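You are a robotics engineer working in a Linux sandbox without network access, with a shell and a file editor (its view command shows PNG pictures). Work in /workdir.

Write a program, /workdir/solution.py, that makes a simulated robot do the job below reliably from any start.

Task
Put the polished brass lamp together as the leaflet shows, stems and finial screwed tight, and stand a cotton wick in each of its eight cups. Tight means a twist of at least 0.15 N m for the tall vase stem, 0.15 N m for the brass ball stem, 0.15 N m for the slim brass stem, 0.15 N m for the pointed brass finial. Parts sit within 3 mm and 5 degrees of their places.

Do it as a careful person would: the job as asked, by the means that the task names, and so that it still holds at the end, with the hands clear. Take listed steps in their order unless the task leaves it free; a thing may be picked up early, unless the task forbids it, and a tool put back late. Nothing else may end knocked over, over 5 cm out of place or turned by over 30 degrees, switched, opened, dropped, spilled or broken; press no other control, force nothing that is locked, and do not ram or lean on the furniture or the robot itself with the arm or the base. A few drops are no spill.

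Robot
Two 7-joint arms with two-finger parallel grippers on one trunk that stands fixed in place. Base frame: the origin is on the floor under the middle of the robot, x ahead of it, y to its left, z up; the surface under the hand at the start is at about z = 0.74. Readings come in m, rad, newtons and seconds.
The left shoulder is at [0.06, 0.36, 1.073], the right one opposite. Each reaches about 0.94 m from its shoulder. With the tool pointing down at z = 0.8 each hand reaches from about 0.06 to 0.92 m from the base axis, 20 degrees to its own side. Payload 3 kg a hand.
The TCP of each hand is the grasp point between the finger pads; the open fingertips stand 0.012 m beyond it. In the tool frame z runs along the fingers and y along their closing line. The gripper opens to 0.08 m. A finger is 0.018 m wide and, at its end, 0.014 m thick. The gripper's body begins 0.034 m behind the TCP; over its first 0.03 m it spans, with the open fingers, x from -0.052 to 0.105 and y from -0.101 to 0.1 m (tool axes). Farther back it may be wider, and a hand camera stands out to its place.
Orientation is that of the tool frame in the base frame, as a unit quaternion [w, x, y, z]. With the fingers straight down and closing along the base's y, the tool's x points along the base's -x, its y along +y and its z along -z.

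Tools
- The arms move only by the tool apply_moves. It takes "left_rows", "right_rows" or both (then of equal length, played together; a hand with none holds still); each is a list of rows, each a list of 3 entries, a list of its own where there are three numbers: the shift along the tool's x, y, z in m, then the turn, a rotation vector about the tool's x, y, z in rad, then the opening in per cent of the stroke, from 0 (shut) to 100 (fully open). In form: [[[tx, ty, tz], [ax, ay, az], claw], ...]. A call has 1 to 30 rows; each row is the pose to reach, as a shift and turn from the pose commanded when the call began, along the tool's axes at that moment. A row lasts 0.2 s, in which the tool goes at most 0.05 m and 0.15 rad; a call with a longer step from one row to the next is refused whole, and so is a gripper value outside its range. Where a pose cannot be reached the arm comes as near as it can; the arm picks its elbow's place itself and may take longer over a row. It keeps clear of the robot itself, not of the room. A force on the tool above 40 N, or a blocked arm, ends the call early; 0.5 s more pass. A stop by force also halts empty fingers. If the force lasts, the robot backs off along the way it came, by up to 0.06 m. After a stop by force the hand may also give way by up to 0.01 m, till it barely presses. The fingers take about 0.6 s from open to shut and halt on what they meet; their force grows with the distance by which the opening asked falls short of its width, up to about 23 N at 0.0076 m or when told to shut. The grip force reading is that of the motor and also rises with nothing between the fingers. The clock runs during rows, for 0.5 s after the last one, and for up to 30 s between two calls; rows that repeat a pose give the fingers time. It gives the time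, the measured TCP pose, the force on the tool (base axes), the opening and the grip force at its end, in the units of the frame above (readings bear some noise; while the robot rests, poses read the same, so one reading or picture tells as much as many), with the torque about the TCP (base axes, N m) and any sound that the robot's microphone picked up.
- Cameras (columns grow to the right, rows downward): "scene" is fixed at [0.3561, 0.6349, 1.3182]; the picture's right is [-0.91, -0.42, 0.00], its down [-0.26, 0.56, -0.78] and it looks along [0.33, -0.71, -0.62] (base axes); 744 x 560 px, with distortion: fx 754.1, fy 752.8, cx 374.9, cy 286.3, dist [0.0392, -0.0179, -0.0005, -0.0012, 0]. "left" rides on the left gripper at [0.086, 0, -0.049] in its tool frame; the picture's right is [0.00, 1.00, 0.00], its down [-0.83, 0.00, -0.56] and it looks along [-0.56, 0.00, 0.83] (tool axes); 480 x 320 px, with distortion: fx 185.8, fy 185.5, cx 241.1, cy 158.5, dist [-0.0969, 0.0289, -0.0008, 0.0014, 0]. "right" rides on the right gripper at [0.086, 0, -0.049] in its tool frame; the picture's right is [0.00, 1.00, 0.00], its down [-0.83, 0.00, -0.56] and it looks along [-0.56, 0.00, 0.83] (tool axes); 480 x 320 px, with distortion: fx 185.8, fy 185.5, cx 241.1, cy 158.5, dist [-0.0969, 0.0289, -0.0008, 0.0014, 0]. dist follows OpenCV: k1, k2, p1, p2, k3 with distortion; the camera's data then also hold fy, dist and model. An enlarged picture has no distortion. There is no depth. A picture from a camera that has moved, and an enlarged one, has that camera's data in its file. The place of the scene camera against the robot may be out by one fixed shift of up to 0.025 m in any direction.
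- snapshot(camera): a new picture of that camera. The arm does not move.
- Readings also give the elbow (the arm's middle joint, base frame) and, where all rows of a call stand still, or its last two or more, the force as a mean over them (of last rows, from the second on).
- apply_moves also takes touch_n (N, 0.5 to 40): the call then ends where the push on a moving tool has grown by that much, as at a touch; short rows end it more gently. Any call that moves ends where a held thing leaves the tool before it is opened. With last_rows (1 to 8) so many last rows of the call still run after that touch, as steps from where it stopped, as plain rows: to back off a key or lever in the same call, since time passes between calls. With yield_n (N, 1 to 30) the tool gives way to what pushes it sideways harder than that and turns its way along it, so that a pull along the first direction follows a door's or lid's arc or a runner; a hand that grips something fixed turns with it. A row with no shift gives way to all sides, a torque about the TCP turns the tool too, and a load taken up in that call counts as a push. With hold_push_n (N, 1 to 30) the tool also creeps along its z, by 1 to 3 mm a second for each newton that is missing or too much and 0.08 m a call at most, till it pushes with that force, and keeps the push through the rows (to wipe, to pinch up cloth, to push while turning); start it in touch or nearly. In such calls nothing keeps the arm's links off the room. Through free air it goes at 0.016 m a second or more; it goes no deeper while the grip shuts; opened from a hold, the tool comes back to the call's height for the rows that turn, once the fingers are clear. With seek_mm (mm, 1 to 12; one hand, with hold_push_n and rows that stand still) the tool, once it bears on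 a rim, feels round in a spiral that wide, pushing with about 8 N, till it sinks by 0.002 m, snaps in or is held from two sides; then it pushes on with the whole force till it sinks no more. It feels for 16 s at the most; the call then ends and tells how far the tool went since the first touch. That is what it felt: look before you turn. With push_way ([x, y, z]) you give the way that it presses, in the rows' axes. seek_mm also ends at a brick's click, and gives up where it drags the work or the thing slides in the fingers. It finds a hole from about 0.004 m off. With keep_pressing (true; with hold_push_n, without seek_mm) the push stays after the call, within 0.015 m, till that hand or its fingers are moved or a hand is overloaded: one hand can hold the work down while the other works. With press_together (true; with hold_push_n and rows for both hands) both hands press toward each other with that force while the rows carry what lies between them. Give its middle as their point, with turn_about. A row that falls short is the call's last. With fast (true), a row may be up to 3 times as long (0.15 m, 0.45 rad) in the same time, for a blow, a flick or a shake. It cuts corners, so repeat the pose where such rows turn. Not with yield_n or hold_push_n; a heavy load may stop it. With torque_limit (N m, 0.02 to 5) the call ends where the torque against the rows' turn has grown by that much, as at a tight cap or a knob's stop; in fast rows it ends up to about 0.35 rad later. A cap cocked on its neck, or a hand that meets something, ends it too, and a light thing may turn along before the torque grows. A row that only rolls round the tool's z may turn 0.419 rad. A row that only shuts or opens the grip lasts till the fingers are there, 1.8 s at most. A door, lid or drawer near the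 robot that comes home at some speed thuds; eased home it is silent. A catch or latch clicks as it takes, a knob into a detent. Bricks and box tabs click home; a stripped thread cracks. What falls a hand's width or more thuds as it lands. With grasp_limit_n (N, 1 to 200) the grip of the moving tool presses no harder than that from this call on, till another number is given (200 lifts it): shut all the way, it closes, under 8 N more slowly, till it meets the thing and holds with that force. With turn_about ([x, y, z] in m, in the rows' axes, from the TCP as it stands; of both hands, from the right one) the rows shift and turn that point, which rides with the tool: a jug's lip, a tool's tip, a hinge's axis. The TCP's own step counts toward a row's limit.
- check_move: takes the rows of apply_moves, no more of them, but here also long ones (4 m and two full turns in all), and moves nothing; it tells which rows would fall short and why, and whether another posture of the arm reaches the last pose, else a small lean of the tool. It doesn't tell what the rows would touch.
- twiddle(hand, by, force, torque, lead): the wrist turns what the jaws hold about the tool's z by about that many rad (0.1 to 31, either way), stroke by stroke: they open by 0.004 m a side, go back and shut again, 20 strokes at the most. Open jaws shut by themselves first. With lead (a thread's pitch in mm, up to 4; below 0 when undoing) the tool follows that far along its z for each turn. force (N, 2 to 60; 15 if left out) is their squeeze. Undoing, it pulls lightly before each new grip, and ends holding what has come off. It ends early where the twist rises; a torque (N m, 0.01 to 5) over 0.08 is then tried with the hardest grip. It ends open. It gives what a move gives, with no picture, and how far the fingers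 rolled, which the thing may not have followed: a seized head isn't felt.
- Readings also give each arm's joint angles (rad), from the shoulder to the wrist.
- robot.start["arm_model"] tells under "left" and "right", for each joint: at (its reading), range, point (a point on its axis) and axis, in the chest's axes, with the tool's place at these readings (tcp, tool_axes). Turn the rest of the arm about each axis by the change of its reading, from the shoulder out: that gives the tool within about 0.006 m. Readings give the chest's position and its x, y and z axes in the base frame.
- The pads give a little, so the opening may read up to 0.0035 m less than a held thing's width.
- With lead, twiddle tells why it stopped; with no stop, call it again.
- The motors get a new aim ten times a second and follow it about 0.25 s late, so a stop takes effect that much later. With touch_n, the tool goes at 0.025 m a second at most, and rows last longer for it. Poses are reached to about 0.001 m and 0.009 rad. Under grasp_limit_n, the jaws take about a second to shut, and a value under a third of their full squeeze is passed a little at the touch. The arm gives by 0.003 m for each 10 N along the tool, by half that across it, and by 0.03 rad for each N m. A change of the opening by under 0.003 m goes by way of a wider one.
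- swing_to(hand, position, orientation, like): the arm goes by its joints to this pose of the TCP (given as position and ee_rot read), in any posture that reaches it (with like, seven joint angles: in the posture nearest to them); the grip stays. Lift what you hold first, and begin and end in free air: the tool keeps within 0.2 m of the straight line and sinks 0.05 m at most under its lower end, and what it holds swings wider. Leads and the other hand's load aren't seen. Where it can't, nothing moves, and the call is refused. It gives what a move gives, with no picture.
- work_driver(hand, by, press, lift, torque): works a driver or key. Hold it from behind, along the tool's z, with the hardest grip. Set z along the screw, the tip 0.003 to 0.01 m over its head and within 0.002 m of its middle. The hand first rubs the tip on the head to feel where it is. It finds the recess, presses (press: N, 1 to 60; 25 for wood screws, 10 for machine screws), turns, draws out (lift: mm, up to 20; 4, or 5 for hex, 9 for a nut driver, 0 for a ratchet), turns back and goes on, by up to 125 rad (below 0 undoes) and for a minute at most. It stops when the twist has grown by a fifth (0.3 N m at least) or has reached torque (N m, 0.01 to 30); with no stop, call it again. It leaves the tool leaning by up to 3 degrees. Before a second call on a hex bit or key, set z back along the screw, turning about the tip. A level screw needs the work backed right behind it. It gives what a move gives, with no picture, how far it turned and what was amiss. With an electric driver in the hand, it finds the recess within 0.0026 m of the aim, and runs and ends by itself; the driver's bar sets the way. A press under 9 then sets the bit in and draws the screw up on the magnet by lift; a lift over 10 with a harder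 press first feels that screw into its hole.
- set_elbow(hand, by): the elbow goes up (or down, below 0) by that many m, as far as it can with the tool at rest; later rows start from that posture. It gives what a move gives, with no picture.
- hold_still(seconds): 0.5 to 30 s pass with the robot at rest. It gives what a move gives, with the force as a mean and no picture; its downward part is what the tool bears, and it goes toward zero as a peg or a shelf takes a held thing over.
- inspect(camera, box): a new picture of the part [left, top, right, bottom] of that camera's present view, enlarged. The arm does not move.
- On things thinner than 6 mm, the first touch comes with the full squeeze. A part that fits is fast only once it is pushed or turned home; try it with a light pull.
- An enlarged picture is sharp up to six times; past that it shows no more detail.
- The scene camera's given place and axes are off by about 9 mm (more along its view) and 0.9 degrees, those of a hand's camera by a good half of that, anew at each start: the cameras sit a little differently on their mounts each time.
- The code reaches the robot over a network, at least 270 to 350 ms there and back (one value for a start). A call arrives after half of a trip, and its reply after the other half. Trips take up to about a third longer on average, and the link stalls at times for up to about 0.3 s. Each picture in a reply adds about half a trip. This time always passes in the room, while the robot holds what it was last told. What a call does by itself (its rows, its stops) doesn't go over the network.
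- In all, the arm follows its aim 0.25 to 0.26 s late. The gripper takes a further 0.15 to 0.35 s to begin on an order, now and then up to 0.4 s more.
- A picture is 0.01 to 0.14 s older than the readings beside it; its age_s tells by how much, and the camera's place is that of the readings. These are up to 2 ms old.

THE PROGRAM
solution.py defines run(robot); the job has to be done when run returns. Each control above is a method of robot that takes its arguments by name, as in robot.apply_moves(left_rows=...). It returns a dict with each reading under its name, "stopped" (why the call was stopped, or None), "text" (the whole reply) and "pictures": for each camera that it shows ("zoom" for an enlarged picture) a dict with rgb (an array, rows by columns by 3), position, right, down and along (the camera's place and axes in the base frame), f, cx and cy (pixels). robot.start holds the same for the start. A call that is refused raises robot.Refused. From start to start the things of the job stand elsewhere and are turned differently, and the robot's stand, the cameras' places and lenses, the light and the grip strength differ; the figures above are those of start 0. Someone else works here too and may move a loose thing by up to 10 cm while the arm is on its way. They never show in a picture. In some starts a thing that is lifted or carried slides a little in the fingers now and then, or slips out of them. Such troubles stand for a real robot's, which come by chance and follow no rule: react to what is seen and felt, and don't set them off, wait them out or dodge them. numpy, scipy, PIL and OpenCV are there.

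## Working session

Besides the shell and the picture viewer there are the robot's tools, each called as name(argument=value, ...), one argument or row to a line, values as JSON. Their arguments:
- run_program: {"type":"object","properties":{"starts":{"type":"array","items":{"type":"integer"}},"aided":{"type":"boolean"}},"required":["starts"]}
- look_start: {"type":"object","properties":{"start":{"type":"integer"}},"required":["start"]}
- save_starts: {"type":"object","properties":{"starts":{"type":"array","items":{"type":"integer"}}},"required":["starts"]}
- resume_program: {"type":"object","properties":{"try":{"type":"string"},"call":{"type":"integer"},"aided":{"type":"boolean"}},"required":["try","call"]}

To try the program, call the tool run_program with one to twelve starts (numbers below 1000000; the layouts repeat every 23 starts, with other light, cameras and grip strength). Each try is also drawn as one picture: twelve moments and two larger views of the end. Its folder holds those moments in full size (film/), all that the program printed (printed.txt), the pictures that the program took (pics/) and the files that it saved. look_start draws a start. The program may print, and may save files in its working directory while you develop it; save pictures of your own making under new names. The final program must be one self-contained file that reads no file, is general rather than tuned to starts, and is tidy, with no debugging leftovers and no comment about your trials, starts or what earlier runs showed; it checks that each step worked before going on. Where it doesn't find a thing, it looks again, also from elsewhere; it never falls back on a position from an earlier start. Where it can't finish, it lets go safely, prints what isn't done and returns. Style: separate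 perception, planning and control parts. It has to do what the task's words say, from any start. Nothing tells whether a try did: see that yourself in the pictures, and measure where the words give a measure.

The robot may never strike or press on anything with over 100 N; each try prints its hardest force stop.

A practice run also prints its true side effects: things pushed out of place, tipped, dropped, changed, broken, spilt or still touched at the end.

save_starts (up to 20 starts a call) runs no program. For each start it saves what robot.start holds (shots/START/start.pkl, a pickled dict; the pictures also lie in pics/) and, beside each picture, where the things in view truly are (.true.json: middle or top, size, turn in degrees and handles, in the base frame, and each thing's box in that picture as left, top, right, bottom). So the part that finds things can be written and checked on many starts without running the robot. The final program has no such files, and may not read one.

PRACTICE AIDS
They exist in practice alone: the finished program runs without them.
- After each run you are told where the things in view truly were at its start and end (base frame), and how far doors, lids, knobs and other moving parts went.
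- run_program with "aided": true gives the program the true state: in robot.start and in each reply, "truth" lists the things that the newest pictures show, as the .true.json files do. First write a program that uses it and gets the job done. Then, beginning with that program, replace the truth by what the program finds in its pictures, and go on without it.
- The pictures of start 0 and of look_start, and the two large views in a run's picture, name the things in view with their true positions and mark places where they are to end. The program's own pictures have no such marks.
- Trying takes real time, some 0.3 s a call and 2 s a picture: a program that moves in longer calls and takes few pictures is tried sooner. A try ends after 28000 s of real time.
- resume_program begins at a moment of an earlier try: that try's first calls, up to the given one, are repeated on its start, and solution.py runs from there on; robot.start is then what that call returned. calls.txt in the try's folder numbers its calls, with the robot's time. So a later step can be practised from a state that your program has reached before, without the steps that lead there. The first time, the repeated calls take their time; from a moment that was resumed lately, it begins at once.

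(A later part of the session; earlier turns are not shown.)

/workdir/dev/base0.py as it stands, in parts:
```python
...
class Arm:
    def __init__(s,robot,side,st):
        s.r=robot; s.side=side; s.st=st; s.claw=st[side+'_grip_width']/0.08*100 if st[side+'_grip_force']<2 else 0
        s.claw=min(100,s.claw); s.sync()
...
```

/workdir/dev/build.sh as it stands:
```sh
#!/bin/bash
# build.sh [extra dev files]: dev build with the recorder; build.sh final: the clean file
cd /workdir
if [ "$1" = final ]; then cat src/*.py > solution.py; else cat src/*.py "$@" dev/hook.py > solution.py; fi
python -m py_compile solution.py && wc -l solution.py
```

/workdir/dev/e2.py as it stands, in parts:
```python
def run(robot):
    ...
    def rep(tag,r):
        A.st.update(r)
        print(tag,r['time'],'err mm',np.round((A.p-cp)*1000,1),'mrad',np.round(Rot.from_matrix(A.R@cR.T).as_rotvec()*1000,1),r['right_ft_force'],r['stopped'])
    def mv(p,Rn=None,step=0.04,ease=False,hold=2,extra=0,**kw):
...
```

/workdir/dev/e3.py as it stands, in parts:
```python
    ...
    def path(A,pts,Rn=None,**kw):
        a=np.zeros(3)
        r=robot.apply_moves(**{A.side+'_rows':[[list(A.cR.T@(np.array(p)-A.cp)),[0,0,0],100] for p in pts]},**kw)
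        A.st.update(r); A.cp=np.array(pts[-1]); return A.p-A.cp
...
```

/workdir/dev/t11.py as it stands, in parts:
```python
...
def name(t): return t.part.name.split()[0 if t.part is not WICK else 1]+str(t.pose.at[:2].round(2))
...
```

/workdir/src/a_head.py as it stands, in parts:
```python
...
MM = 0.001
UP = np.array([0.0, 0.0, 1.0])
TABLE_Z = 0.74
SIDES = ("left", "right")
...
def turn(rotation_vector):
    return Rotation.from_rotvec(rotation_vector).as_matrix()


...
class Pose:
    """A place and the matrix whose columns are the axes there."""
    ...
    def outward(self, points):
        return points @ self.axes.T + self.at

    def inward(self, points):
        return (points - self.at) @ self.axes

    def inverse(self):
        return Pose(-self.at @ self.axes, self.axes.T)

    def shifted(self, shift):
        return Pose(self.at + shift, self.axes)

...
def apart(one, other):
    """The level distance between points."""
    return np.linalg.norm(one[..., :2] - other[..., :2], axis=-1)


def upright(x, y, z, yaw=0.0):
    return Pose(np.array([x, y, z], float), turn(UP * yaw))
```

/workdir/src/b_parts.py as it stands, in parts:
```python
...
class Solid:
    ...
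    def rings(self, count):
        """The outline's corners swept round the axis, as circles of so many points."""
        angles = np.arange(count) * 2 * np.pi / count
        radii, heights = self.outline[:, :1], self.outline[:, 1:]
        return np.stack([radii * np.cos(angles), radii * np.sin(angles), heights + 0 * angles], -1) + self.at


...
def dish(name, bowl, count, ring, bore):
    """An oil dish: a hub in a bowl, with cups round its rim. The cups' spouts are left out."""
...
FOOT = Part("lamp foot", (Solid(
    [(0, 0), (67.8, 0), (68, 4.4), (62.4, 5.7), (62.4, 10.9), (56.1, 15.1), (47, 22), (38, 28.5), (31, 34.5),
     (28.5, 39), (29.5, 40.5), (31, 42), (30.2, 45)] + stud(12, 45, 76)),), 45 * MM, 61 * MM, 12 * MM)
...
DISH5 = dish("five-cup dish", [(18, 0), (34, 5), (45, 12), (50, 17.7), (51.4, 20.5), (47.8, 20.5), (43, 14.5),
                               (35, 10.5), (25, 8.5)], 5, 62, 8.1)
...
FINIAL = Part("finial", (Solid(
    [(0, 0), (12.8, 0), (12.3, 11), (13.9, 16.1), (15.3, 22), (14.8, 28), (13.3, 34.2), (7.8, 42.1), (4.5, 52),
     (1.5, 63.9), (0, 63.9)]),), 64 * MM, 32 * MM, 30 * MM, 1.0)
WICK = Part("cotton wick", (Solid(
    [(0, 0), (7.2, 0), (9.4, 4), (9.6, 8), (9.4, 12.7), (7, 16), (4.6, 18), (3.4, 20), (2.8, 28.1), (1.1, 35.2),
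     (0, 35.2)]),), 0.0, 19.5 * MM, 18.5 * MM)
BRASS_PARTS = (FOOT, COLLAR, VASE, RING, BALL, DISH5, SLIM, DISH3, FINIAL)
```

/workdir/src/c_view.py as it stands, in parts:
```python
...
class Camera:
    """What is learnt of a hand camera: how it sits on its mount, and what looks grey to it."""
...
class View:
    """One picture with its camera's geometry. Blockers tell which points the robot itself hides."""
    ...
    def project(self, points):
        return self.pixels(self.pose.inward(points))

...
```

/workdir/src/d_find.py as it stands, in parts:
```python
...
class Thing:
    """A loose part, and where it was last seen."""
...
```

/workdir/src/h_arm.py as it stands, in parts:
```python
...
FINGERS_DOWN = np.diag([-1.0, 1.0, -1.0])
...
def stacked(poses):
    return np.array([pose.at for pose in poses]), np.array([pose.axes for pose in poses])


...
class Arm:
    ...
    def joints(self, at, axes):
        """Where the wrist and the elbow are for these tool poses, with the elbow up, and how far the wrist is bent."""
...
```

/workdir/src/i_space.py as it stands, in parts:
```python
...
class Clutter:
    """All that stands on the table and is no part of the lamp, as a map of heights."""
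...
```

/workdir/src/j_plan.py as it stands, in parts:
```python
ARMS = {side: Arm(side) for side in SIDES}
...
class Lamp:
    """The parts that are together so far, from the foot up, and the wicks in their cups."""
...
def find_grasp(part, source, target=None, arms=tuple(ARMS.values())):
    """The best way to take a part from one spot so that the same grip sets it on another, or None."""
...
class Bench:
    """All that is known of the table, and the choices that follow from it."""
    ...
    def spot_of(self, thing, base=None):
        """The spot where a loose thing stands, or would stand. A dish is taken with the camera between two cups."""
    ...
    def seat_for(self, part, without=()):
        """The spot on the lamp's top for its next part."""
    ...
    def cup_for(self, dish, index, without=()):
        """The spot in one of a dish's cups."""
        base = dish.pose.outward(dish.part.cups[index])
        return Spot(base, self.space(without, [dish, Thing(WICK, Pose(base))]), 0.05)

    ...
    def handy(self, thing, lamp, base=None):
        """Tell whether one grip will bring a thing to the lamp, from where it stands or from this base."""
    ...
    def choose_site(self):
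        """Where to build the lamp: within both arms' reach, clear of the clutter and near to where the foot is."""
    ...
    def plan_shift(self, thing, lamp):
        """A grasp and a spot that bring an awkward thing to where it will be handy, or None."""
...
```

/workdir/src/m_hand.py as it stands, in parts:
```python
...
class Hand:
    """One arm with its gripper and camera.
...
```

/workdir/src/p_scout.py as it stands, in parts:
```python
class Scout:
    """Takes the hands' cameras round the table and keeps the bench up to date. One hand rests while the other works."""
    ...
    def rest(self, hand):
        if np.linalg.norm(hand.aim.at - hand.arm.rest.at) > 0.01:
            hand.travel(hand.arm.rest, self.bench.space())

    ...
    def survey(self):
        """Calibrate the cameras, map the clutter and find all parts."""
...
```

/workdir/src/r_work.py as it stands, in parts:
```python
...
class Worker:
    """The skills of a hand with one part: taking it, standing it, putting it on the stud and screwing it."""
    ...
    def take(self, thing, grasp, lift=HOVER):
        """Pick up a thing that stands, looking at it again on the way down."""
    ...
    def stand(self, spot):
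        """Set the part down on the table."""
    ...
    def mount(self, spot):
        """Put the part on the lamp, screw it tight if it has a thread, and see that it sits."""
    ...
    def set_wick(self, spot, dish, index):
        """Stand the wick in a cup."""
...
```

```bash
cd /workdir; cat src/f_stereo.py; cat dev/lib.py; cat dev/t10.py
```

```text
class Plain:
    """A whole picture made grey and free of distortion, for matching with others."""

    WINDOW = (5, 5)

    def __init__(self, view):
        self.pose = view.pose
        self.size = tuple(int(n) for n in view.size)
        focal = 0.92 * view.focal[0]
        self.matrix = np.array([[focal, 0, self.size[0] / 2], [0, focal, self.size[1] / 2], [0, 0, 1]])
        columns, rows = np.meshgrid(np.arange(self.size[0]), np.arange(self.size[1]))
        local = np.dstack([columns, rows, np.ones_like(rows)]) @ np.linalg.inv(self.matrix).T
        self.rays = (local @ self.pose.axes.T).astype(np.float32)
        self.grey = sample(np.log(view.colours(0.6).mean(2) + 30), view.pixels(local))
        self.usable = view.shows(self.pose.outward(local)).astype(np.uint8)
        self.usable = cv2.erode(self.usable, np.ones(self.WINDOW, np.uint8), borderValue=0)
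        self.grey -= cv2.GaussianBlur(self.grey, (0, 0), 4)
        self.mean = cv2.blur(self.grey, self.WINDOW)
        self.spread = np.sqrt(np.maximum(cv2.blur(self.grey ** 2, self.WINDOW) - self.mean ** 2, 0))

    def likeness(self, other, height, chosen):
        """How alike the two pictures are at the chosen pixels, if these lie at this height. Also where that is known."""
        shift = np.outer(self.pose.at - other.pose.at, UP) / (height - self.pose.at[2])
        warp = other.matrix @ other.pose.axes.T @ (np.eye(3) + shift) @ self.pose.axes @ np.linalg.inv(self.matrix)
        grey = cv2.warpPerspective(other.grey, warp, self.size, flags=cv2.INTER_LINEAR | cv2.WARP_INVERSE_MAP)
        known = cv2.warpPerspective(other.usable, warp, self.size, flags=cv2.INTER_NEAREST | cv2.WARP_INVERSE_MAP)
        mean, square, product = (cv2.blur(image, self.WINDOW).ravel()[chosen]
                                 for image in (grey, grey * grey, grey * self.grey))
        spread = np.sqrt(np.maximum(square - mean ** 2, 0) + 1e-4)
        likeness = (product - mean * self.mean.ravel()[chosen]) / (spread * self.spread.ravel()[chosen])
        return np.maximum(likeness, 0), known.ravel()[chosen]

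    def points(self, others):
        """Sweep a level plane upward and place each edge of the picture where the others match it best."""
        rays = self.rays.reshape(-1, 3)
        edges = cv2.Canny(np.clip(128 + 200 * self.grey, 0, 255).astype(np.uint8), 25, 50, L2gradient=True)
        chosen = np.flatnonzero(((edges > 0) & (self.spread > 0.025) & (self.usable > 0)).ravel() & (rays[:, 2] < -0.2))
        depth = self.pose.at[2] - TABLE_Z
        heights = self.pose.at[2] - np.geomspace(depth + 0.015, 0.11, 70)
        scores = np.zeros((len(heights), len(chosen)), np.float32)
        for row, height in zip(scores, heights):
            likeness, known = np.array([self.likeness(other, height, chosen) for other in others]).swapaxes(0, 1)
            row[:] = ((likeness * known).sum(0) + 0.3) / (known.sum(0) + 0.8) * (known.sum(0) >= 2)
        best = scores[1:-1].argmax(0) + 1
        below, peak, above = (scores[best + step, np.arange(len(chosen))] for step in (-1, 0, 1))
        fraction = np.clip(0.5 * (above - below) / np.maximum(2 * peak - below - above, 1e-6), -0.5, 0.5)
        found = np.interp(best + fraction, np.arange(len(heights)), heights)
        apart = abs(heights[:, None] - heights[best]) > 0.015
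        sure = peak > np.maximum(0.6, (scores * apart).max(0) + 0.06)
        rays = rays[chosen[sure]]
        return self.pose.at + rays * ((found[sure] - self.pose.at[2]) / rays[:, 2])[:, None]


def stereo_points(views):
    """Points on the edges of all that stands on the table, kept where several pictures agree on them."""
    plains = [Plain(view) for view in views]
    clouds = []
    for plain in plains:
        def unlikeness(other, plain=plain):
            apart = np.linalg.norm(other.pose.at - plain.pose.at)
            return apart + 0.15 * np.linalg.norm(other.pose.axes[:, 2] - plain.pose.axes[:, 2]) + (apart < 0.03)

        cloud = plain.points(sorted(plains, key=unlikeness)[:5])
        clouds.append(cloud[((cloud[:, :2] > AREA[0]) & (cloud[:, :2] < AREA[1])).all(1)])
    points = np.concatenate(clouds)
    agreed = sum(np.isfinite(cKDTree(cloud).query(points, k=[2], distance_upper_bound=5 * MM)[0][:, 0])
                 for cloud in clouds)
    return points[agreed >= 3]


@dataclass
class Board:
    """A leaflet that leans on its stand. The pose is on its lower edge, with y up its face and z out of it."""

    pose: Pose
    width: float
    length: float = 0.32

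    def holds(self, points):
        """Tell which points lie on it or behind it."""
        local = self.pose.inward(points)
        return (abs(local[..., 0]) < self.width / 2 + 0.012) & (local[..., 2] < 0.012)

    def hides(self, points, eye):
        points, eye = self.pose.inward(points), self.pose.inward(eye)
        crossing = points + (eye - points) * points[..., 2:] / np.minimum(points[..., 2:] - eye[2], -1e-9)
        return (points[..., 2] < 0) & (abs(crossing[..., 0]) < self.width / 2) & (crossing[..., 1] < self.length)

    def heights(self, places):
        """How high it and its stand are over these places on the table."""
        local = self.pose.inward(places)
        rise, top = -local[..., 2] / self.pose.axes[2, 2], self.length * self.pose.axes[2, 1]
        return np.clip(rise, 0, top) * (abs(local[..., 0]) < self.width / 2) * (rise < 2 * top)


def find_boards(points):
    """Leaflets that lean on their stands."""
    boards = []
    chance = np.random.default_rng(0)
    points = points[points[:, 2] > TABLE_Z + 0.025]
    while len(points) > 300:
        trios = points[cKDTree(points).query(points[chance.integers(len(points), size=600)], k=300)[1]]
        trios = trios[np.arange(600)[:, None], chance.integers(100, 300, size=(600, 3))]
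        normals = unit(np.cross(trios[:, 1] - trios[:, 0], trios[:, 2] - trios[:, 0]))
        normals *= np.sign(normals[:, 2:])
        counts = [(abs((points - trio[0]) @ normal) < 3 * MM).sum() * (0.25 < normal[2] < 0.75)
                  for trio, normal in zip(trios, normals)]
        middle, normal = trios[np.argmax(counts), 0], normals[np.argmax(counts)]
        for width in (4 * MM, 3 * MM, 3 * MM, 2.5 * MM):
            across = unit(np.cross(UP, normal))
            near = points[abs((points - middle) @ normal) < width]
            places = np.sort(near @ across)
            run = max(np.split(places, np.flatnonzero(np.diff(places) > 0.06) + 1), key=len)
            near = near[(near @ across >= run[0]) & (near @ across <= run[-1])]
            if len(near) < 300:
                return boards
            middle = near.mean(0)
            normal = np.linalg.svd(near - middle, full_matrices=False)[2][2]
            normal *= np.sign(normal[2])
        low, high = np.quantile((near - middle) @ across, [0.002, 0.998])
        slope = np.cross(normal, across)
        if high - low < 0.12 or not 0.25 < normal[2] < 0.75 or np.ptp(near @ slope) < 0.05:
            return boards
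        foot = middle + across * (low + high) / 2 + slope * (TABLE_Z - middle[2]) / slope[2]
        boards.append(Board(Pose(foot, np.c_[across, slope, normal]), high - low + 4 * MM))
        points = points[~boards[-1].holds(points)]
    return boards


def rate_wick(views, spot):
    """Tell how well the pictures show a wick's limb near this spot, on the table or just above it, and where."""
    shifts = np.array(list(itertools.product(range(-4, 5, 2), range(-4, 5, 2), (0, 4)))) * MM
    ratings = []
    for view in clearest(views, spot, 6, 8):
        points, normals, limb = Model(WICK.solids, Pose(spot)).edges(view, gap=1.5)
        if limb.sum() > 8:
            slopes = sample(view.slopes, view.project(spot + points[limb] + shifts[:, None]))
            ratings.append(squareness(slopes.reshape(len(shifts), -1, 2, 2), normals[limb], 0.01).mean(1))
    if not ratings:
        return 0.0, spot
    rating = np.sort(ratings, axis=0)[len(ratings) // 3:].mean(0)
    return rating.max(), spot + shifts[rating.argmax()]


def wick_spots(views, allowed):
    """Places where a wick seems to stand, the likeliest first. Seen from above, a wick is a small round edge."""
    cell, reach = 2.4 * MM, 4
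    grid = area_grid(cell, TABLE_Z + 0.009)
    total, weight = np.zeros((2, *grid.shape[:2]))
    for view in views:
        steepness = unit(view.pose.at - grid)[..., 2]
        rows, columns = np.nonzero(steepness > 0.78)
        window = np.s_[rows.min():rows.max(), columns.min():columns.max()]
        slopes = slopes_of(sample(view.features, view.project(grid[window])))
        share = view.shows(grid[window]) * (steepness[window] > 0.78) * steepness[window] ** 4
        for angle in np.arange(6) * np.pi / 6:
            normal = np.array([np.cos(angle), np.sin(angle)], np.float32)
            edge, step = squareness(slopes, normal, 0.008), np.round(reach * normal[::-1]).astype(int)
            total[window] += share * (np.roll(edge, step, (0, 1)) + np.roll(edge, -step, (0, 1))) / 12
        weight[window] += share
    score = total / np.maximum(weight, 0.5)
    peaks = np.argwhere((score == ndimage.maximum_filter(score, 9)) & (score > 0.25))
    spots = [on_table(grid[i, j]) for i, j in peaks[np.argsort(-score[tuple(peaks.T)])]]
    rated = [rate_wick(views, spot) for spot in itertools.islice(filter(allowed, spots), 24)]
    return [spot for rating, spot in sorted(rated, key=lambda pair: -pair[0]) if rating > 0.4]


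def surest_wicks(results, count):
    """Pick so many wicks from examined spots, each at a place of its own."""
    wicks = []
    for support, thing in sorted((option for options in results for option in options), key=lambda option: -option[0]):
        if thing.part is WICK and support > 0.58 and all(apart(thing.pose.at, other.pose.at) > 0.015 for other in wicks):
            wicks.append(thing)
    return wicks[:count]
import sys,pickle,glob,os
for f in sorted(glob.glob('/workdir/src/*.py')): exec(compile(open(f).read(),f,'exec'))
from PIL import Image,ImageDraw
np.set_printoptions(precision=4,suppress=True,linewidth=160)
BYNAME={'brass lamp foot':FOOT,'brass bell collar':COLLAR,'flat brass ring':RING,'five-cup oil dish':DISH5,'three-cup oil dish':DISH3,'cotton wick':WICK,'tall vase stem':VASE,'brass ball stem':BALL,'slim brass stem':SLIM,'pointed brass finial':FINIAL}
def tpose(t): return upright(t['centre'][0],t['centre'][1],t['foot_top_z'][0],np.radians(t['yaw']))
def overlay(view,models,k=1,col=(0,255,255)):
    im=cv2.resize(view.rgb,None,fx=k,fy=k,interpolation=cv2.INTER_CUBIC) if k!=1 else view.rgb.copy()
    for m in models:
        p,n,l=m.edges(view,[o for o in models if o is not m]); px=(view.project(m.pose.outward(p))+.5)*k-.5
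        for q,li in zip(px,l): cv2.circle(im,tuple(np.round(q*8).astype(int)),6,col if li else (255,0,255),-1,cv2.LINE_AA,3)
    return im
def sheet(ims,nc=3,name='sheet',labels=None):
    h=max(i.shape[0] for i in ims); w=max(i.shape[1] for i in ims)
    S=Image.new('RGB',(w*nc,h*((len(ims)+nc-1)//nc)))
    for k,i in enumerate(ims):
        if i.ndim==2: i=np.dstack([np.clip(i*255,0,255).astype(np.uint8)]*3)
        a=Image.fromarray(i)
        if labels: ImageDraw.Draw(a).text((3,3),str(labels[k]),fill=(0,255,0))
        S.paste(a,(k%nc*w,k//nc*h))
    S.save(f'/workdir/tmp/{name}.png')
def load9(s):
    S=pickle.load(open(f'/workdir/runs/009_start{s}/shots.pkl','rb'))
    cams={c:Camera() for c in SIDES}
    for x in S[1:]:
        st=x["st"];c=x["cam"];q=st[c+"_ee_rot"]
        x["view"]=View(x["pic"],cams[c],[Fingers(Pose(np.array(st[c+"_position"]),Rotation.from_quat(q[1:]+q[:1]).as_matrix()),0.08,0.006)])
    for c in SIDES:
        px=np.concatenate([x['pic']['rgb'][:150,100:380].reshape(-1,3) for x in S[1:] if x['cam']==c and x['tag']=='survey']).astype(float)
        px=px[(px.sum(1)>90)&(px.sum(1)<400)]
        g=np.median(px/px.mean(1,keepdims=True),0); cams[c].grey=g.astype(np.float32)
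    return S[0]['truth'],S[1:],cams
def records(run):
    d=(glob.glob(f"/workdir/runs/{run}") or sorted(glob.glob(f"/workdir/runs/{run}*")))[-1]; f=open(d+'/rec.pkl','rb'); out=[]
    while True:
        try: out.append(pickle.load(f))
        except (EOFError,pickle.UnpicklingError): return out
def unpack(r):
    if isinstance(r,dict) and r.get('pictures'): r=dict(r,pictures={k:dict(p,rgb=cv2.imdecode(p['rgb'],1)) for k,p in r['pictures'].items()})
    return r
def rviews(run,cams=None):
    cams=cams or {c:Camera() for c in SIDES}; rd={}; out=[]
    for n,(name,kw,r,tag) in enumerate(records(run)):
        if isinstance(r,str): continue
        rd.update({k:v for k,v in r.items() if k!='pictures'})
        if name in('snapshot','inspect') and kw['camera']!='scene':
            c=kw['camera']; q=rd[c+'_ee_rot']; tool=Pose(np.array(rd[c+'_position']),Rotation.from_quat(q[1:]+q[:1]).as_matrix())
            v=View(list(unpack(r)['pictures'].values())[0],cams[c],[Fingers(tool,rd[c+'_grip_width']+.002)])
            v.tag,v.n,v.side,v.tool,v.truth=tag,n,c,tool,r.get('truth'); out.append(v)
    return out,cams
def cal9(s):
    T,S,cams=load9(s)
    th={t['name']:Thing(BYNAME[t['name']],tpose(t)) for t in T if 'wick' not in t['name']}
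    sg=[(x['view'],th[x['tag'].split(' ',1)[1]]) for x in S if x['tag'].startswith(('zoom','cal')) and 'wick' not in x['tag']]
    return T,S,cams,th,calibrate(sg,.74)
def topview(P,tb=.74,k=2.):
    im=np.zeros((int(880/k),int(1400/k),3),np.uint8); P=P[np.argsort(P[:,2])]
    h=np.clip((P[:,2]-tb)/.32,0,1); c=cv2.applyColorMap((h*255).astype(np.uint8)[:,None],cv2.COLORMAP_TURBO)[:,0,::-1]
    r=np.clip(((1.12-P[:,0])*1000/k).astype(int),0,im.shape[0]-1); q=np.clip(((.7-P[:,1])*1000/k).astype(int),0,im.shape[1]-1)
    im[r,q]=c
    return im
class Replay:
    class Refused(Exception): pass
    def __init__(s,run):
        s.R=records(run); s.start=unpack(s.R[0][2]); s.n=0; s.truth=s.start.get('truth'); s.tag=''
    def __getattr__(s,name):
        if name.startswith('_'): raise AttributeError(name)
        def call(**kw):
            s.n+=1
            if s.n>=len(s.R): raise EOFError('replay ended')
            n,k,r,_=s.R[s.n]
            if n!=name: raise EOFError(f'replay diverged at {s.n}: {n} vs {name}')
            if isinstance(r,str): raise s.Refused(r)
            return unpack(r)
        return call
def log(*a): pass
PN={p.name:p for p in BRASS_PARTS+(WICK,)}
def part_named(n): return PN[n]
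import copyreg; copyreg.pickle(Part,lambda p:(part_named,(p.name,)))
def keepof(s): return pickle.load(open(f'/workdir/tmp/k{s}.pkl','rb'))
def note(*a): pass
exec(open('/workdir/dev/lib.py').read())
import time
def bench_of(s):
    K=keepof(s); V=K['views']; B=find_boards(K['points'][K['points'][:,2]>.855])
    for v in V: v.blockers=[*v.blockers,*B]
    br=[t for _,t in share_out(guess_brass(V,BRASS_PARTS),0)]
    th=br+[Thing(WICK,Pose(np.array(t['centre'][:2]+[t['foot_top_z'][0]]))) for t in K['truth'] if 'cotton' in t['name']]
    for t in br:
        for q in K['truth']:
            if BYNAME[q['name']] is t.part and not t.part.cups: t.pose=tpose(q)
    print(s,[(b.pose.at.round(3),round(b.width,3)) for b in find_boards(K['points'][np.all([apart(K['points'],t.pose.at)>t.part.radius+.017 for t in th],0)])])
    cl=Clutter.mapped(K['points'],th)
    foot=[t for t in th if t.part is FOOT]
    pickle.dump(Bench(cl,[t for t in th if t.part is not FOOT],Lamp(foot),np.array([t.pose.at[:2] for t in th])),open(f'tmp/b{s}.pkl','wb'))
for s in (1,2,4,7,16,18): bench_of(s)
```

View /workdir/start0/pics/000_scene.png

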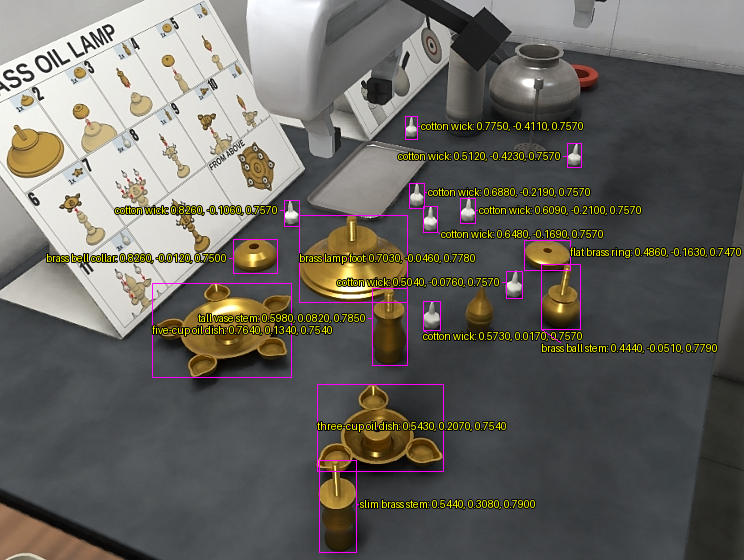

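```bash
cd /workdir; time python dev/t11.py 4 2 16 2>&1 | tail -40; python dev/t11.py 1 2>&1 | tail -20
```

```text
== 4 foot [0.654 0.044] site [0.64 0.02]
  shift finial[0.53 0.07] ('left', 0.0, np.float64(0.33), array([0.43, 0.09]))
  shift wick[0.75 0.08] ('left', 0.0, np.float64(0.85), array([0.6 , 0.29]))
  shift wick[0.77 0.12] ('left', 0.0, np.float64(0.6), array([0.74, 0.37]))
  shift slim[0.85 0.35] ('left', 0.2, np.float64(0.68), array([0.68, 0.37]))
  foot ('left', 0.0, np.float64(0.41)) 18.5
   [('bell', ('l', 0.4)), ('tall', ('r', 0.4)), ('flat', ('l', 0.4)), ('ball', ('r', 0.4)), ('five', ('l', 0.4)), ('l', 0.0, 0.4), ('r', 0.0, 1.1), ('r', 0.0, 0.4), ('l', 0.0, 0.4), ('r', 0.0, 0.7), ('slim', ('l', 0.4)), ('thre', ('l', 0.5)), ('fini', ('l', 0.4)), ('r', 0.0, 1.4), ('l', 0.0, 1.0), ('l', 0.0, 0.8)] 41.6
== 2 foot [ 0.824 -0.047] site [0.5  0.08]
  shift three-cup[0.64 0.23] ('left', 0.0, np.float64(0.49), array([0.42, 0.23]))
  shift five-cup[0.82 0.12] ('left', 0.2, np.float64(0.73), array([ 0.42, -0.11]))
  shift finial[ 0.89 -0.16] ('right', -0.6, np.float64(1.83), array([ 0.71, -0.16]))
  foot ('right', 0.4, np.float64(0.98)) 14.1
   [('bell', ('l', 0.4)), ('tall', ('r', 0.4)), ('flat', ('r', 0.4)), ('ball', ('r', 0.4)), ('five', ('l', 0.4)), ('r', -0.4, 0.9), ('r', 0.0, 0.4), ('r', 0.0, 0.4), ('r', 0.0, 0.4), ('r', 0.0, 0.4), ('slim', None), ('thre', ('l', 0.5)), ('fini', ('r', 0.4)), ('r', 0.0, 0.7), ('r', 0.0, 0.8), ('r', -0.2, 1.0)] 29.5
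== 16 foot [ 0.703 -0.094] site [0.54 0.05]
  shift bell[0.51 0.06] ('left', 0.0, np.float64(0.51), array([0.42, 0.22]))
  shift five-cup[0.71 0.07] ('right', 0.2, np.float64(0.74), array([ 0.42, -0.38]))
  shift wick[ 0.8 -0. ] ('left', 0.4, np.float64(1.4), array([0.71, 0.19]))
  foot ('right', 0.0, np.float64(0.41)) 14.7
   [('bell', ('l', 0.5)), ('tall', ('l', 0.4)), ('flat', ('r', 0.5)), ('ball', ('r', 0.3)), ('five', ('r', 0.5)), ('r', 0.0, 0.5), ('l', -0.4, 0.9), ('r', 0.0, 0.6), ('r', 0.0, 0.3), ('r', 0.0, 0.4), ('slim', ('l', 1.2)), ('thre', ('l', 0.9)), ('fini', ('r', 0.3)), ('r', 0.0, 1.1), ('r', 0.0, 0.8), ('r', 0.0, 1.7)] 31.1
== 1 foot [0.767 0.022] site [0.52 0.09]
  shift finial[0.53 0.04] ('left', 0.0, np.float64(0.6), array([ 0.65, -0.09]))
  shift wick[0.61 0.06] ('right', 0.0, np.float64(0.58), array([ 0.56, -0.13]))
  shift wick[ 0.59 -0.01] ('right', 0.0, np.float64(1.31), array([ 0.6 , -0.21]))
  shift wick[0.65 0.08] ('left', 0.0, np.float64(0.54), array([0.66, 0.25]))
  shift slim[0.85 0.32] ('left', 0.2, np.float64(0.71), array([0.79, 0.33]))
  shift wick[ 0.88 -0.24] None
  foot ('left', 0.2, np.float64(0.71)) 17.3
  shift wick[ 0.88 -0.24] None
Traceback (most recent call last):
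  File "/workdir/dev/t11.py", line 33, in <module>
    b.space([w]).route(g.arm,g.pose.shifted(UP*HOVER),pose.shifted(UP*sp.lift),.02,load_balls(WICK,held))
    ~~~~~~~~~~~~~~~~~~^^^^^^^^^^^^^^^^^^^^^^^^^^^^^^^^^^^^^^^^^^^^^^^^^^^^^^^^^^^^^^^^^^^^^^^^^^^^^^^^^^^
  File "/workdir/src/i_space.py", line 150, in route
    raise NoWay(f"the {arm.side} arm finds no free way")
NoWay: the right arm finds no free way
real	1m43.591s
user	1m41.794s
sys	0m0.209s
```

```bash
cd /workdir; cat > src/s_job.py <<'EOF'


class Job:
    def __init__(self, robot):
        readings = dict(robot.start)
        self.hands = {side: Hand(robot, side, readings) for side in SIDES}
        self.bench = Bench(Clutter())
        self.scout = Scout(self.hands, self.bench)
        self.vetted = set()
        self.site = None

    def worker(self, arm):
        return Worker(self.scout.call(arm), self.bench)

    def shift(self, thing, grasp, target):
        worker = self.worker(grasp.arm)
        note("SHIFT", thing, grasp.pitch, target.base)
        worker.take(thing, grasp, target.lift)
        worker.stand(target)

    def make_handy(self, thing, lamp):
        plan = None if self.bench.handy(thing, lamp) else self.bench.plan_shift(thing, lamp)
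        if plan:
            self.shift(thing, *plan)
        self.vetted.add(thing)

    def settle_foot(self):
        foot = self.bench.lamp.parts[0]
        if apart(self.site, foot.pose.at) > 5 * MM:
            target = self.bench.spot_of(foot, self.site)
            self.shift(foot, find_grasp(FOOT, self.bench.spot_of(foot), target), target)
        self.site = None

    def add_part(self, part):
        thing = next(thing for thing in self.bench.loose if thing.part is part)
        target = self.bench.seat_for(part, [thing])
        grasp = find_grasp(part, self.bench.spot_of(thing), target)
        note("PART", thing, grasp.arm.side, grasp.cost)
        worker = self.worker(grasp.arm)
        worker.take(thing, grasp)
        worker.mount(target)

    def add_wick(self, dish, index):
        for thing in sorted(self.bench.loose, key=lambda thing: apart(thing.pose.at, dish.pose.at)):
            if thing.part is WICK:
                target = self.bench.cup_for(dish, index, [thing])
                grasp = find_grasp(WICK, self.bench.spot_of(thing), target)
                if grasp:
                    break
        note("WICK", thing, grasp.arm.side, grasp.pitch, grasp.cost)
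        worker = self.worker(grasp.arm)
        worker.take(thing, grasp)
        worker.set_wick(target, dish, index)

    def step(self):
        bench, lamp = self.bench, self.bench.lamp
        for thing in sorted(bench.loose, key=lambda thing: apart(thing.pose.at, lamp.seat)):
            if thing not in self.vetted:
                return self.make_handy(thing, lamp if self.site is None else Lamp([Thing(FOOT, Pose(self.site))]))
        if self.site is not None:
            return self.settle_foot()
        top = lamp.parts[-1]
        if top.part is DISH5 and len(lamp.wicks) < 5:
            return self.add_wick(top, len(lamp.wicks))
        if top.part is FINIAL:
            return self.add_wick(lamp.parts[-2], len(lamp.wicks) - 5)
        return self.add_part(BRASS_PARTS[len(lamp.parts)])

    def prepare(self):
        self.scout.survey()
        self.site = self.bench.choose_site()

    def build(self):
        troubles = 0
        while len(self.bench.lamp.wicks) < 8 and troubles < 5:
            try:
                self.step()
            except Shifted as trouble:
                note("RETRY", trouble)
                troubles += 1
        for hand in self.hands.values():
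            self.scout.rest(hand)


def run(robot):
    job = Job(robot)
    job.prepare()
    job.build()
EOF
cat > dev/hook.py <<'EOF'

# ---- dev hook ----
import pickle as _pk, time as _tm, traceback as _tb, os as _os, io as _io, zlib as _zl
_LOG=open('log.txt','w'); _REC=open('rec.pkl','wb')
def log(*a):
    print(*a,file=_LOG); _LOG.flush()
def _fmt(a):
    if isinstance(a,Thing): return a.part.name.replace(' ','_')+str((a.pose.at*1000).round(1))
    if isinstance(a,Pose): return 'P'+str((a.at*1000).round(1))+str(np.degrees(Rotation.from_matrix(a.axes if a.axes[2,2]>0 else FINGERS_DOWN@a.axes).as_rotvec()).round(1))
    if isinstance(a,np.ndarray): return str((a*1000).round(2))
    if isinstance(a,float): return '%.4g'%a
    return str(a)
def note(*a): log('>',*map(_fmt,a))
np.set_printoptions(suppress=True)
def _pack(r):
    r=dict(r)
    if r.get('pictures'): r['pictures']={k:dict(p,rgb=cv2.imencode('.png',p['rgb'],[cv2.IMWRITE_PNG_COMPRESSION,1])[1]) for k,p in r['pictures'].items()}
    return r
class _Rec:
    def __init__(s,robot):
        s._r=robot; s.start=robot.start; s.Refused=robot.Refused; s.n=0; s.truth=robot.start.get('truth'); s.tag=''
        _pk.dump(('start',{},_pack(robot.start),''),_REC)
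    def __getattr__(s,name):
        def call(**kw):
            s.n+=1
            try: r=getattr(s._r,name)(**kw)
            except s.Refused as e:
                log(s.n,name,'REFUSED',e); _pk.dump((name,kw,str(e),s.tag),_REC); _REC.flush(); raise
            _pk.dump((name,kw,_pack(r),s.tag),_REC); _REC.flush()
            if r.get('truth'): s.truth=r['truth']
            side=kw.get('hand') or ('left' if 'left_rows' in kw else 'right')
            o={k:v for k,v in kw.items() if not k.endswith('rows')}
            if 'time' in r and name not in('snapshot','inspect'):
                g=lambda k:r[side+'_'+k]
                ex=[l for l in r['text'].split('\n') if not l.startswith(('time','left_','right_','chest','truth')) and 'joints allow' not in l]
                log(f"#{s.n} {r['time']:.0f}s {name[:5]} {side[0]} n{len(kw.get(side+'_rows',[]))}",g('position'),'F',g('ft_force'),'w',g('grip_width'),g('grip_force'),o or '',[e[:110] for e in ex] or '')
            else: log(f"#{s.n} {name}")
            return r
        return call
class _Saver(_pk.Pickler):
    def persistent_id(s,o):
        if isinstance(o,type) and globals().get(o.__name__) is o and o.__module__==__name__: return ('class',o.__name__)
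        if isinstance(o,Part): return ('part',o.name)
        if isinstance(o,Arm): return ('arm',o.side)
        if isinstance(o,_Rec): return ('robot',0)
        if isinstance(o,View): return ('none',0)
class _Loader(_pk.Unpickler):
    def persistent_load(s,p):
        k,n=p
        return {'class':lambda:globals()[n],'part':lambda:next(q for q in (*BRASS_PARTS,WICK) if q.name==n),'arm':lambda:ARMS[n],'robot':lambda:globals().get('ROBOT'),'none':lambda:None}[k]()
def _load(path): return _Loader(_io.BytesIO(_zl.decompress(open(path,'rb').read()))).load()
_step=Job.step; _SAVED=[-1]
def _saving_step(job):
    if ROBOT.n!=_SAVED[0]:
        _SAVED[0]=ROBOT.n; b=_io.BytesIO(); c=job.bench.clutter; f=c.field; c.field=None
        _Saver(b).dump(job); c.field=f; open(f'ck{ROBOT.n}.z','wb').write(_zl.compress(b.getvalue(),1))
        log('== checkpoint',ROBOT.n,'cpu %.0f'%_tm.process_time())
    return _step(job)
Job.step=_saving_step
def _restore(path):
    job=_load(path); c=job.bench.clutter; c.__init__(c.heights,c.open_table==0); return job
_run=run
def run(robot):
    global ROBOT
    ROBOT=_Rec(robot); t=_tm.process_time()
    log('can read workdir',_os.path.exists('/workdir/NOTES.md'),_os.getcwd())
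    try:
        if globals().get('RESUME'):
            ROBOT.n=int(RESUME.split('/ck')[-1][:-2]); _restore(RESUME).build()
        else: _run(ROBOT)
    except Exception:
        log(_tb.format_exc()); print('CRASH',_tb.format_exc()[-200:])
    log('cpu',_tm.process_time()-t)
EOF
cat > dev/mock.py <<'EOF'
# crude kinematic stand-in for the robot, to catch logic errors offline
import copy
class Mock:
    class Refused(Exception): pass
    def __init__(s,things,seed=0):
        s.rng=np.random.default_rng(seed); s.things=things; s.t=0; s.truth=None
        s.cmd={k:ARMS[k].rest for k in SIDES}; s.err={k:np.zeros(3) for k in SIDES}; s.w={k:.08 for k in SIDES}; s.hold={k:None for k in SIDES}
        s.cam=Pose(np.array([.086,0,-.049]),Rotation.from_matrix(np.array([[0,1,0],[-.83,0,-.56],[-.56,0,.83]]).T).as_matrix())
        s.start=s.reply(); s.events=[]
    def pose(s,k): return s.cmd[k].shifted(s.err[k])
    def reply(s,stopped=None,**x):
        r=dict(time=s.t,stopped=stopped,text=stopped or '',pictures={},**x)
        for k in SIDES:
            p=s.pose(k); q=Rotation.from_matrix(p.axes).as_quat()
            r.update({k+'_position':p.at.round(4).tolist(),k+'_ee_rot':[q[3],*q[:3]],k+'_grip_width':round(s.w[k],4),k+'_grip_force':20. if s.hold[k] else 0.,k+'_ft_force':[0,0,0],k+'_ft_torque':[0,0,0],k+'_elbow':ARMS[k].joints(*stacked([p]))[1][0].tolist()})
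        return r
    def floor(s,t):
        z=TABLE_Z+t.pose.at[2]-min(t.pose.outward(o.rings(24).reshape(-1,3))[:,2].min() for o in t.part.solids)
        for o in s.things:
            if o is t or any(h and h[0] is o for h in s.hold.values()) or o.pose.at[2]>t.pose.at[2]-.003: continue
            d=apart(o.pose.at,t.pose.at)
            if t.part is WICK:
                for c in o.part.cups:
                    if apart(o.pose.outward(np.array(c)),t.pose.at)<.003: z=max(z,o.pose.at[2]+c[2])
            elif d<.02:
                z=max(z,o.pose.at[2]+o.part.seat+(.005 if t.part.lead and not getattr(t,'tight',0) else 0))
                if (o.part.lead or o.part is FOOT) and d>.001 and t.pose.at[2]>o.pose.at[2]+o.part.height-.0015: z=max(z,o.pose.at[2]+o.part.height)
        return z
    def apply_moves(s,left_rows=None,right_rows=None,touch_n=None,**o):
        k='left' if left_rows else 'right'; rows=left_rows or right_rows; a=s.cmd[k]; stop=None
        if len(rows)>30: raise s.Refused('too many rows')
        P=[a]+[a@Pose(np.array(r[0]),turn(r[1])) for r in rows]
        for p,q in zip(P,P[1:]):
            if np.linalg.norm(p.at-q.at)>.05 or np.linalg.norm(Rotation.from_matrix(p.axes.T@q.axes).as_rotvec())>.15: raise s.Refused('step too long')
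        if np.linalg.norm(P[-1].at-a.at)>.003 and not touch_n: s.err[k]=s.rng.normal(0,.0004,3)
        for p in P[1:]:
            s.cmd[k]=p; s.t+=.2
            if s.hold[k]:
                t,h=s.hold[k]; t.pose=s.pose(k)@h; z=s.floor(t)
                if t.pose.at[2]<z-(.0003 if touch_n else .004):
                    s.cmd[k]=p.shifted(UP*(z-t.pose.at[2])); t.pose=s.pose(k)@h
                    stop='the push grew by as much as was asked' if touch_n else 'force passed its limit at 40 N'; break
        want=rows[-1][2]*.0008; p=s.pose(k)
        if s.hold[k] and want>s.w[k]+.002:
            t=s.hold[k][0]; s.hold[k]=None; z=s.floor(t)
            if t.pose.at[2]-z>.004 or t.pose.tilt>.15: log('MOCK: dropped',t.part.name,t.pose.at[2]-z,t.pose.tilt)
            t.pose=upright(*t.pose.at[:2],s.floor(Thing(t.part,upright(*t.pose.at))) if t.pose.at[2]-z>.03 else z,t.pose.yaw)
        if not s.hold[k]:
            was=s.w[k]; s.w[k]=want
            for t in s.things:
                g=p.inward(t.pose.outward(UP*t.part.grip_height))
                if want<t.part.grip_width<was+.003 and abs(g[0])<.012 and abs(g[2])<.014 and abs(g[1])<.008:
                    t.pose=t.pose.shifted(-g[1]*p.axes[:,1]); s.hold[k]=(t,p.inverse()@t.pose); s.w[k]=t.part.grip_width-.001; break
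        for e in s.events: stop=e(s,k) or stop
        s.t+=1; return s.reply(stop)
    def twiddle(s,hand,by,**o):
        p=s.pose(hand); s.hold[hand]=None
        t=min((t for t in s.things if t.part.lead),key=lambda t:np.linalg.norm(t.pose.outward(UP*t.part.grip_height)-p.at))
        d=0 if getattr(t,'tight',0) else .005; t.tight=1; t.pose=t.pose.shifted(-UP*d); s.cmd[hand]=s.cmd[hand].shifted(-UP*d); s.w[hand]=t.part.grip_width+.008; s.t+=100*d/.005+5
        return s.reply('the twist at the wrist rose to the torque asked for',**{'fingers rolled':d*4000,'strokes':10})
    def set_elbow(s,**o): return s.reply()
    def hold_still(s,**o): return s.reply()
    def picture(s,k,box):
        c=s.pose(k)@s.cam; z=480/(box[2]-box[0])
        pic=dict(position=c.at,right=c.axes[:,0],down=c.axes[:,1],along=c.axes[:,2],f=186*z,cx=(240-box[0])*z,cy=(160-box[1])*z,rgb=np.full((320,480,3),70,np.uint8))
        v=View(pic,Camera()); Q=[]
        for t in s.things:
            if v.pose.inward(t.middle)[2]<.03: continue
            for o in t.part.solids:
                R=t.pose.outward(o.rings(24)); px=np.round(v.project(R)*8).astype(np.int32)
                if (px.max((0,1))<0).any() or (px.min((0,1))>(3840,2560)).any(): continue
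                for i in range(len(R)-1):
                    col=np.array((235,235,230) if t.part is WICK else (190,140,40))*(.75+.25*o.normals[i,1])
                    for j in range(24):
                        Q.append((-np.linalg.norm((R[i,j]+R[i+1,j-1])/2-c.at),np.array([px[i,j],px[i,j-1],px[i+1,j-1],px[i+1,j]]),col.tolist()))
        for _,q,col in sorted(Q,key=lambda x:x[0]): cv2.fillConvexPoly(pic['rgb'],q,col,shift=3)
        s.t+=.5; return pic
    def snapshot(s,camera): return dict(s.reply(),pictures={camera:s.picture(camera,[0,0,480,320])})
    def inspect(s,camera,box): return dict(s.reply(),pictures={'zoom':s.picture(camera,box)})
EOF
cat > dev/m1.py <<'EOF'
exec(open('/workdir/dev/lib.py').read())
b=pickle.load(open(f'/workdir/tmp/b{sys.argv[1]}.pkl','rb'))
os.makedirs('/workdir/tmp/mock',exist_ok=True); os.chdir('/workdir/tmp/mock')
exec(open('/workdir/dev/hook.py').read()); exec(open('/workdir/dev/mock.py').read())
M=Mock([Thing(t.part,t.pose) for t in b.loose+b.lamp.parts]); ROBOT=_Rec(M)
job=Job(ROBOT); job.bench=job.scout.bench=b; job.site=b.choose_site()
for h in job.hands.values(): h.camera.margin=.0025
job.build(); print('done',M.t,ROBOT.n)
EOF
time python dev/m1.py 4 2>&1 | tail; grep -c . tmp/mock/log.txt; tail -5 tmp/mock/log.txt
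```

```text
done 1231.7000000000623 398
655
#395 1223s apply l n1 [0.6068, -0.0089, 1.0497] F [0, 0, 0] w 0.0325 0.0  ['']
#396 1225s apply l n7 [0.606, -0.0087, 1.0945] F [0, 0, 0] w 0.0325 0.0  ['']
#397 inspect
> sight cotton_wick[ 606.7   -8.9 1029.2] P[ 606.8   -8.9 1029.2][ 0.  0. -0.] 0.9973
#398 1232s apply l n25 [0.38, 0.4403, 1.1002] F [0, 0, 0] w 0.0325 0.0  ['']
real	1m4.551s
user	1m4.083s
sys	0m0.713s
```

```bash
cd /workdir; dev/build.sh
```

```text
2130 solution.py
```

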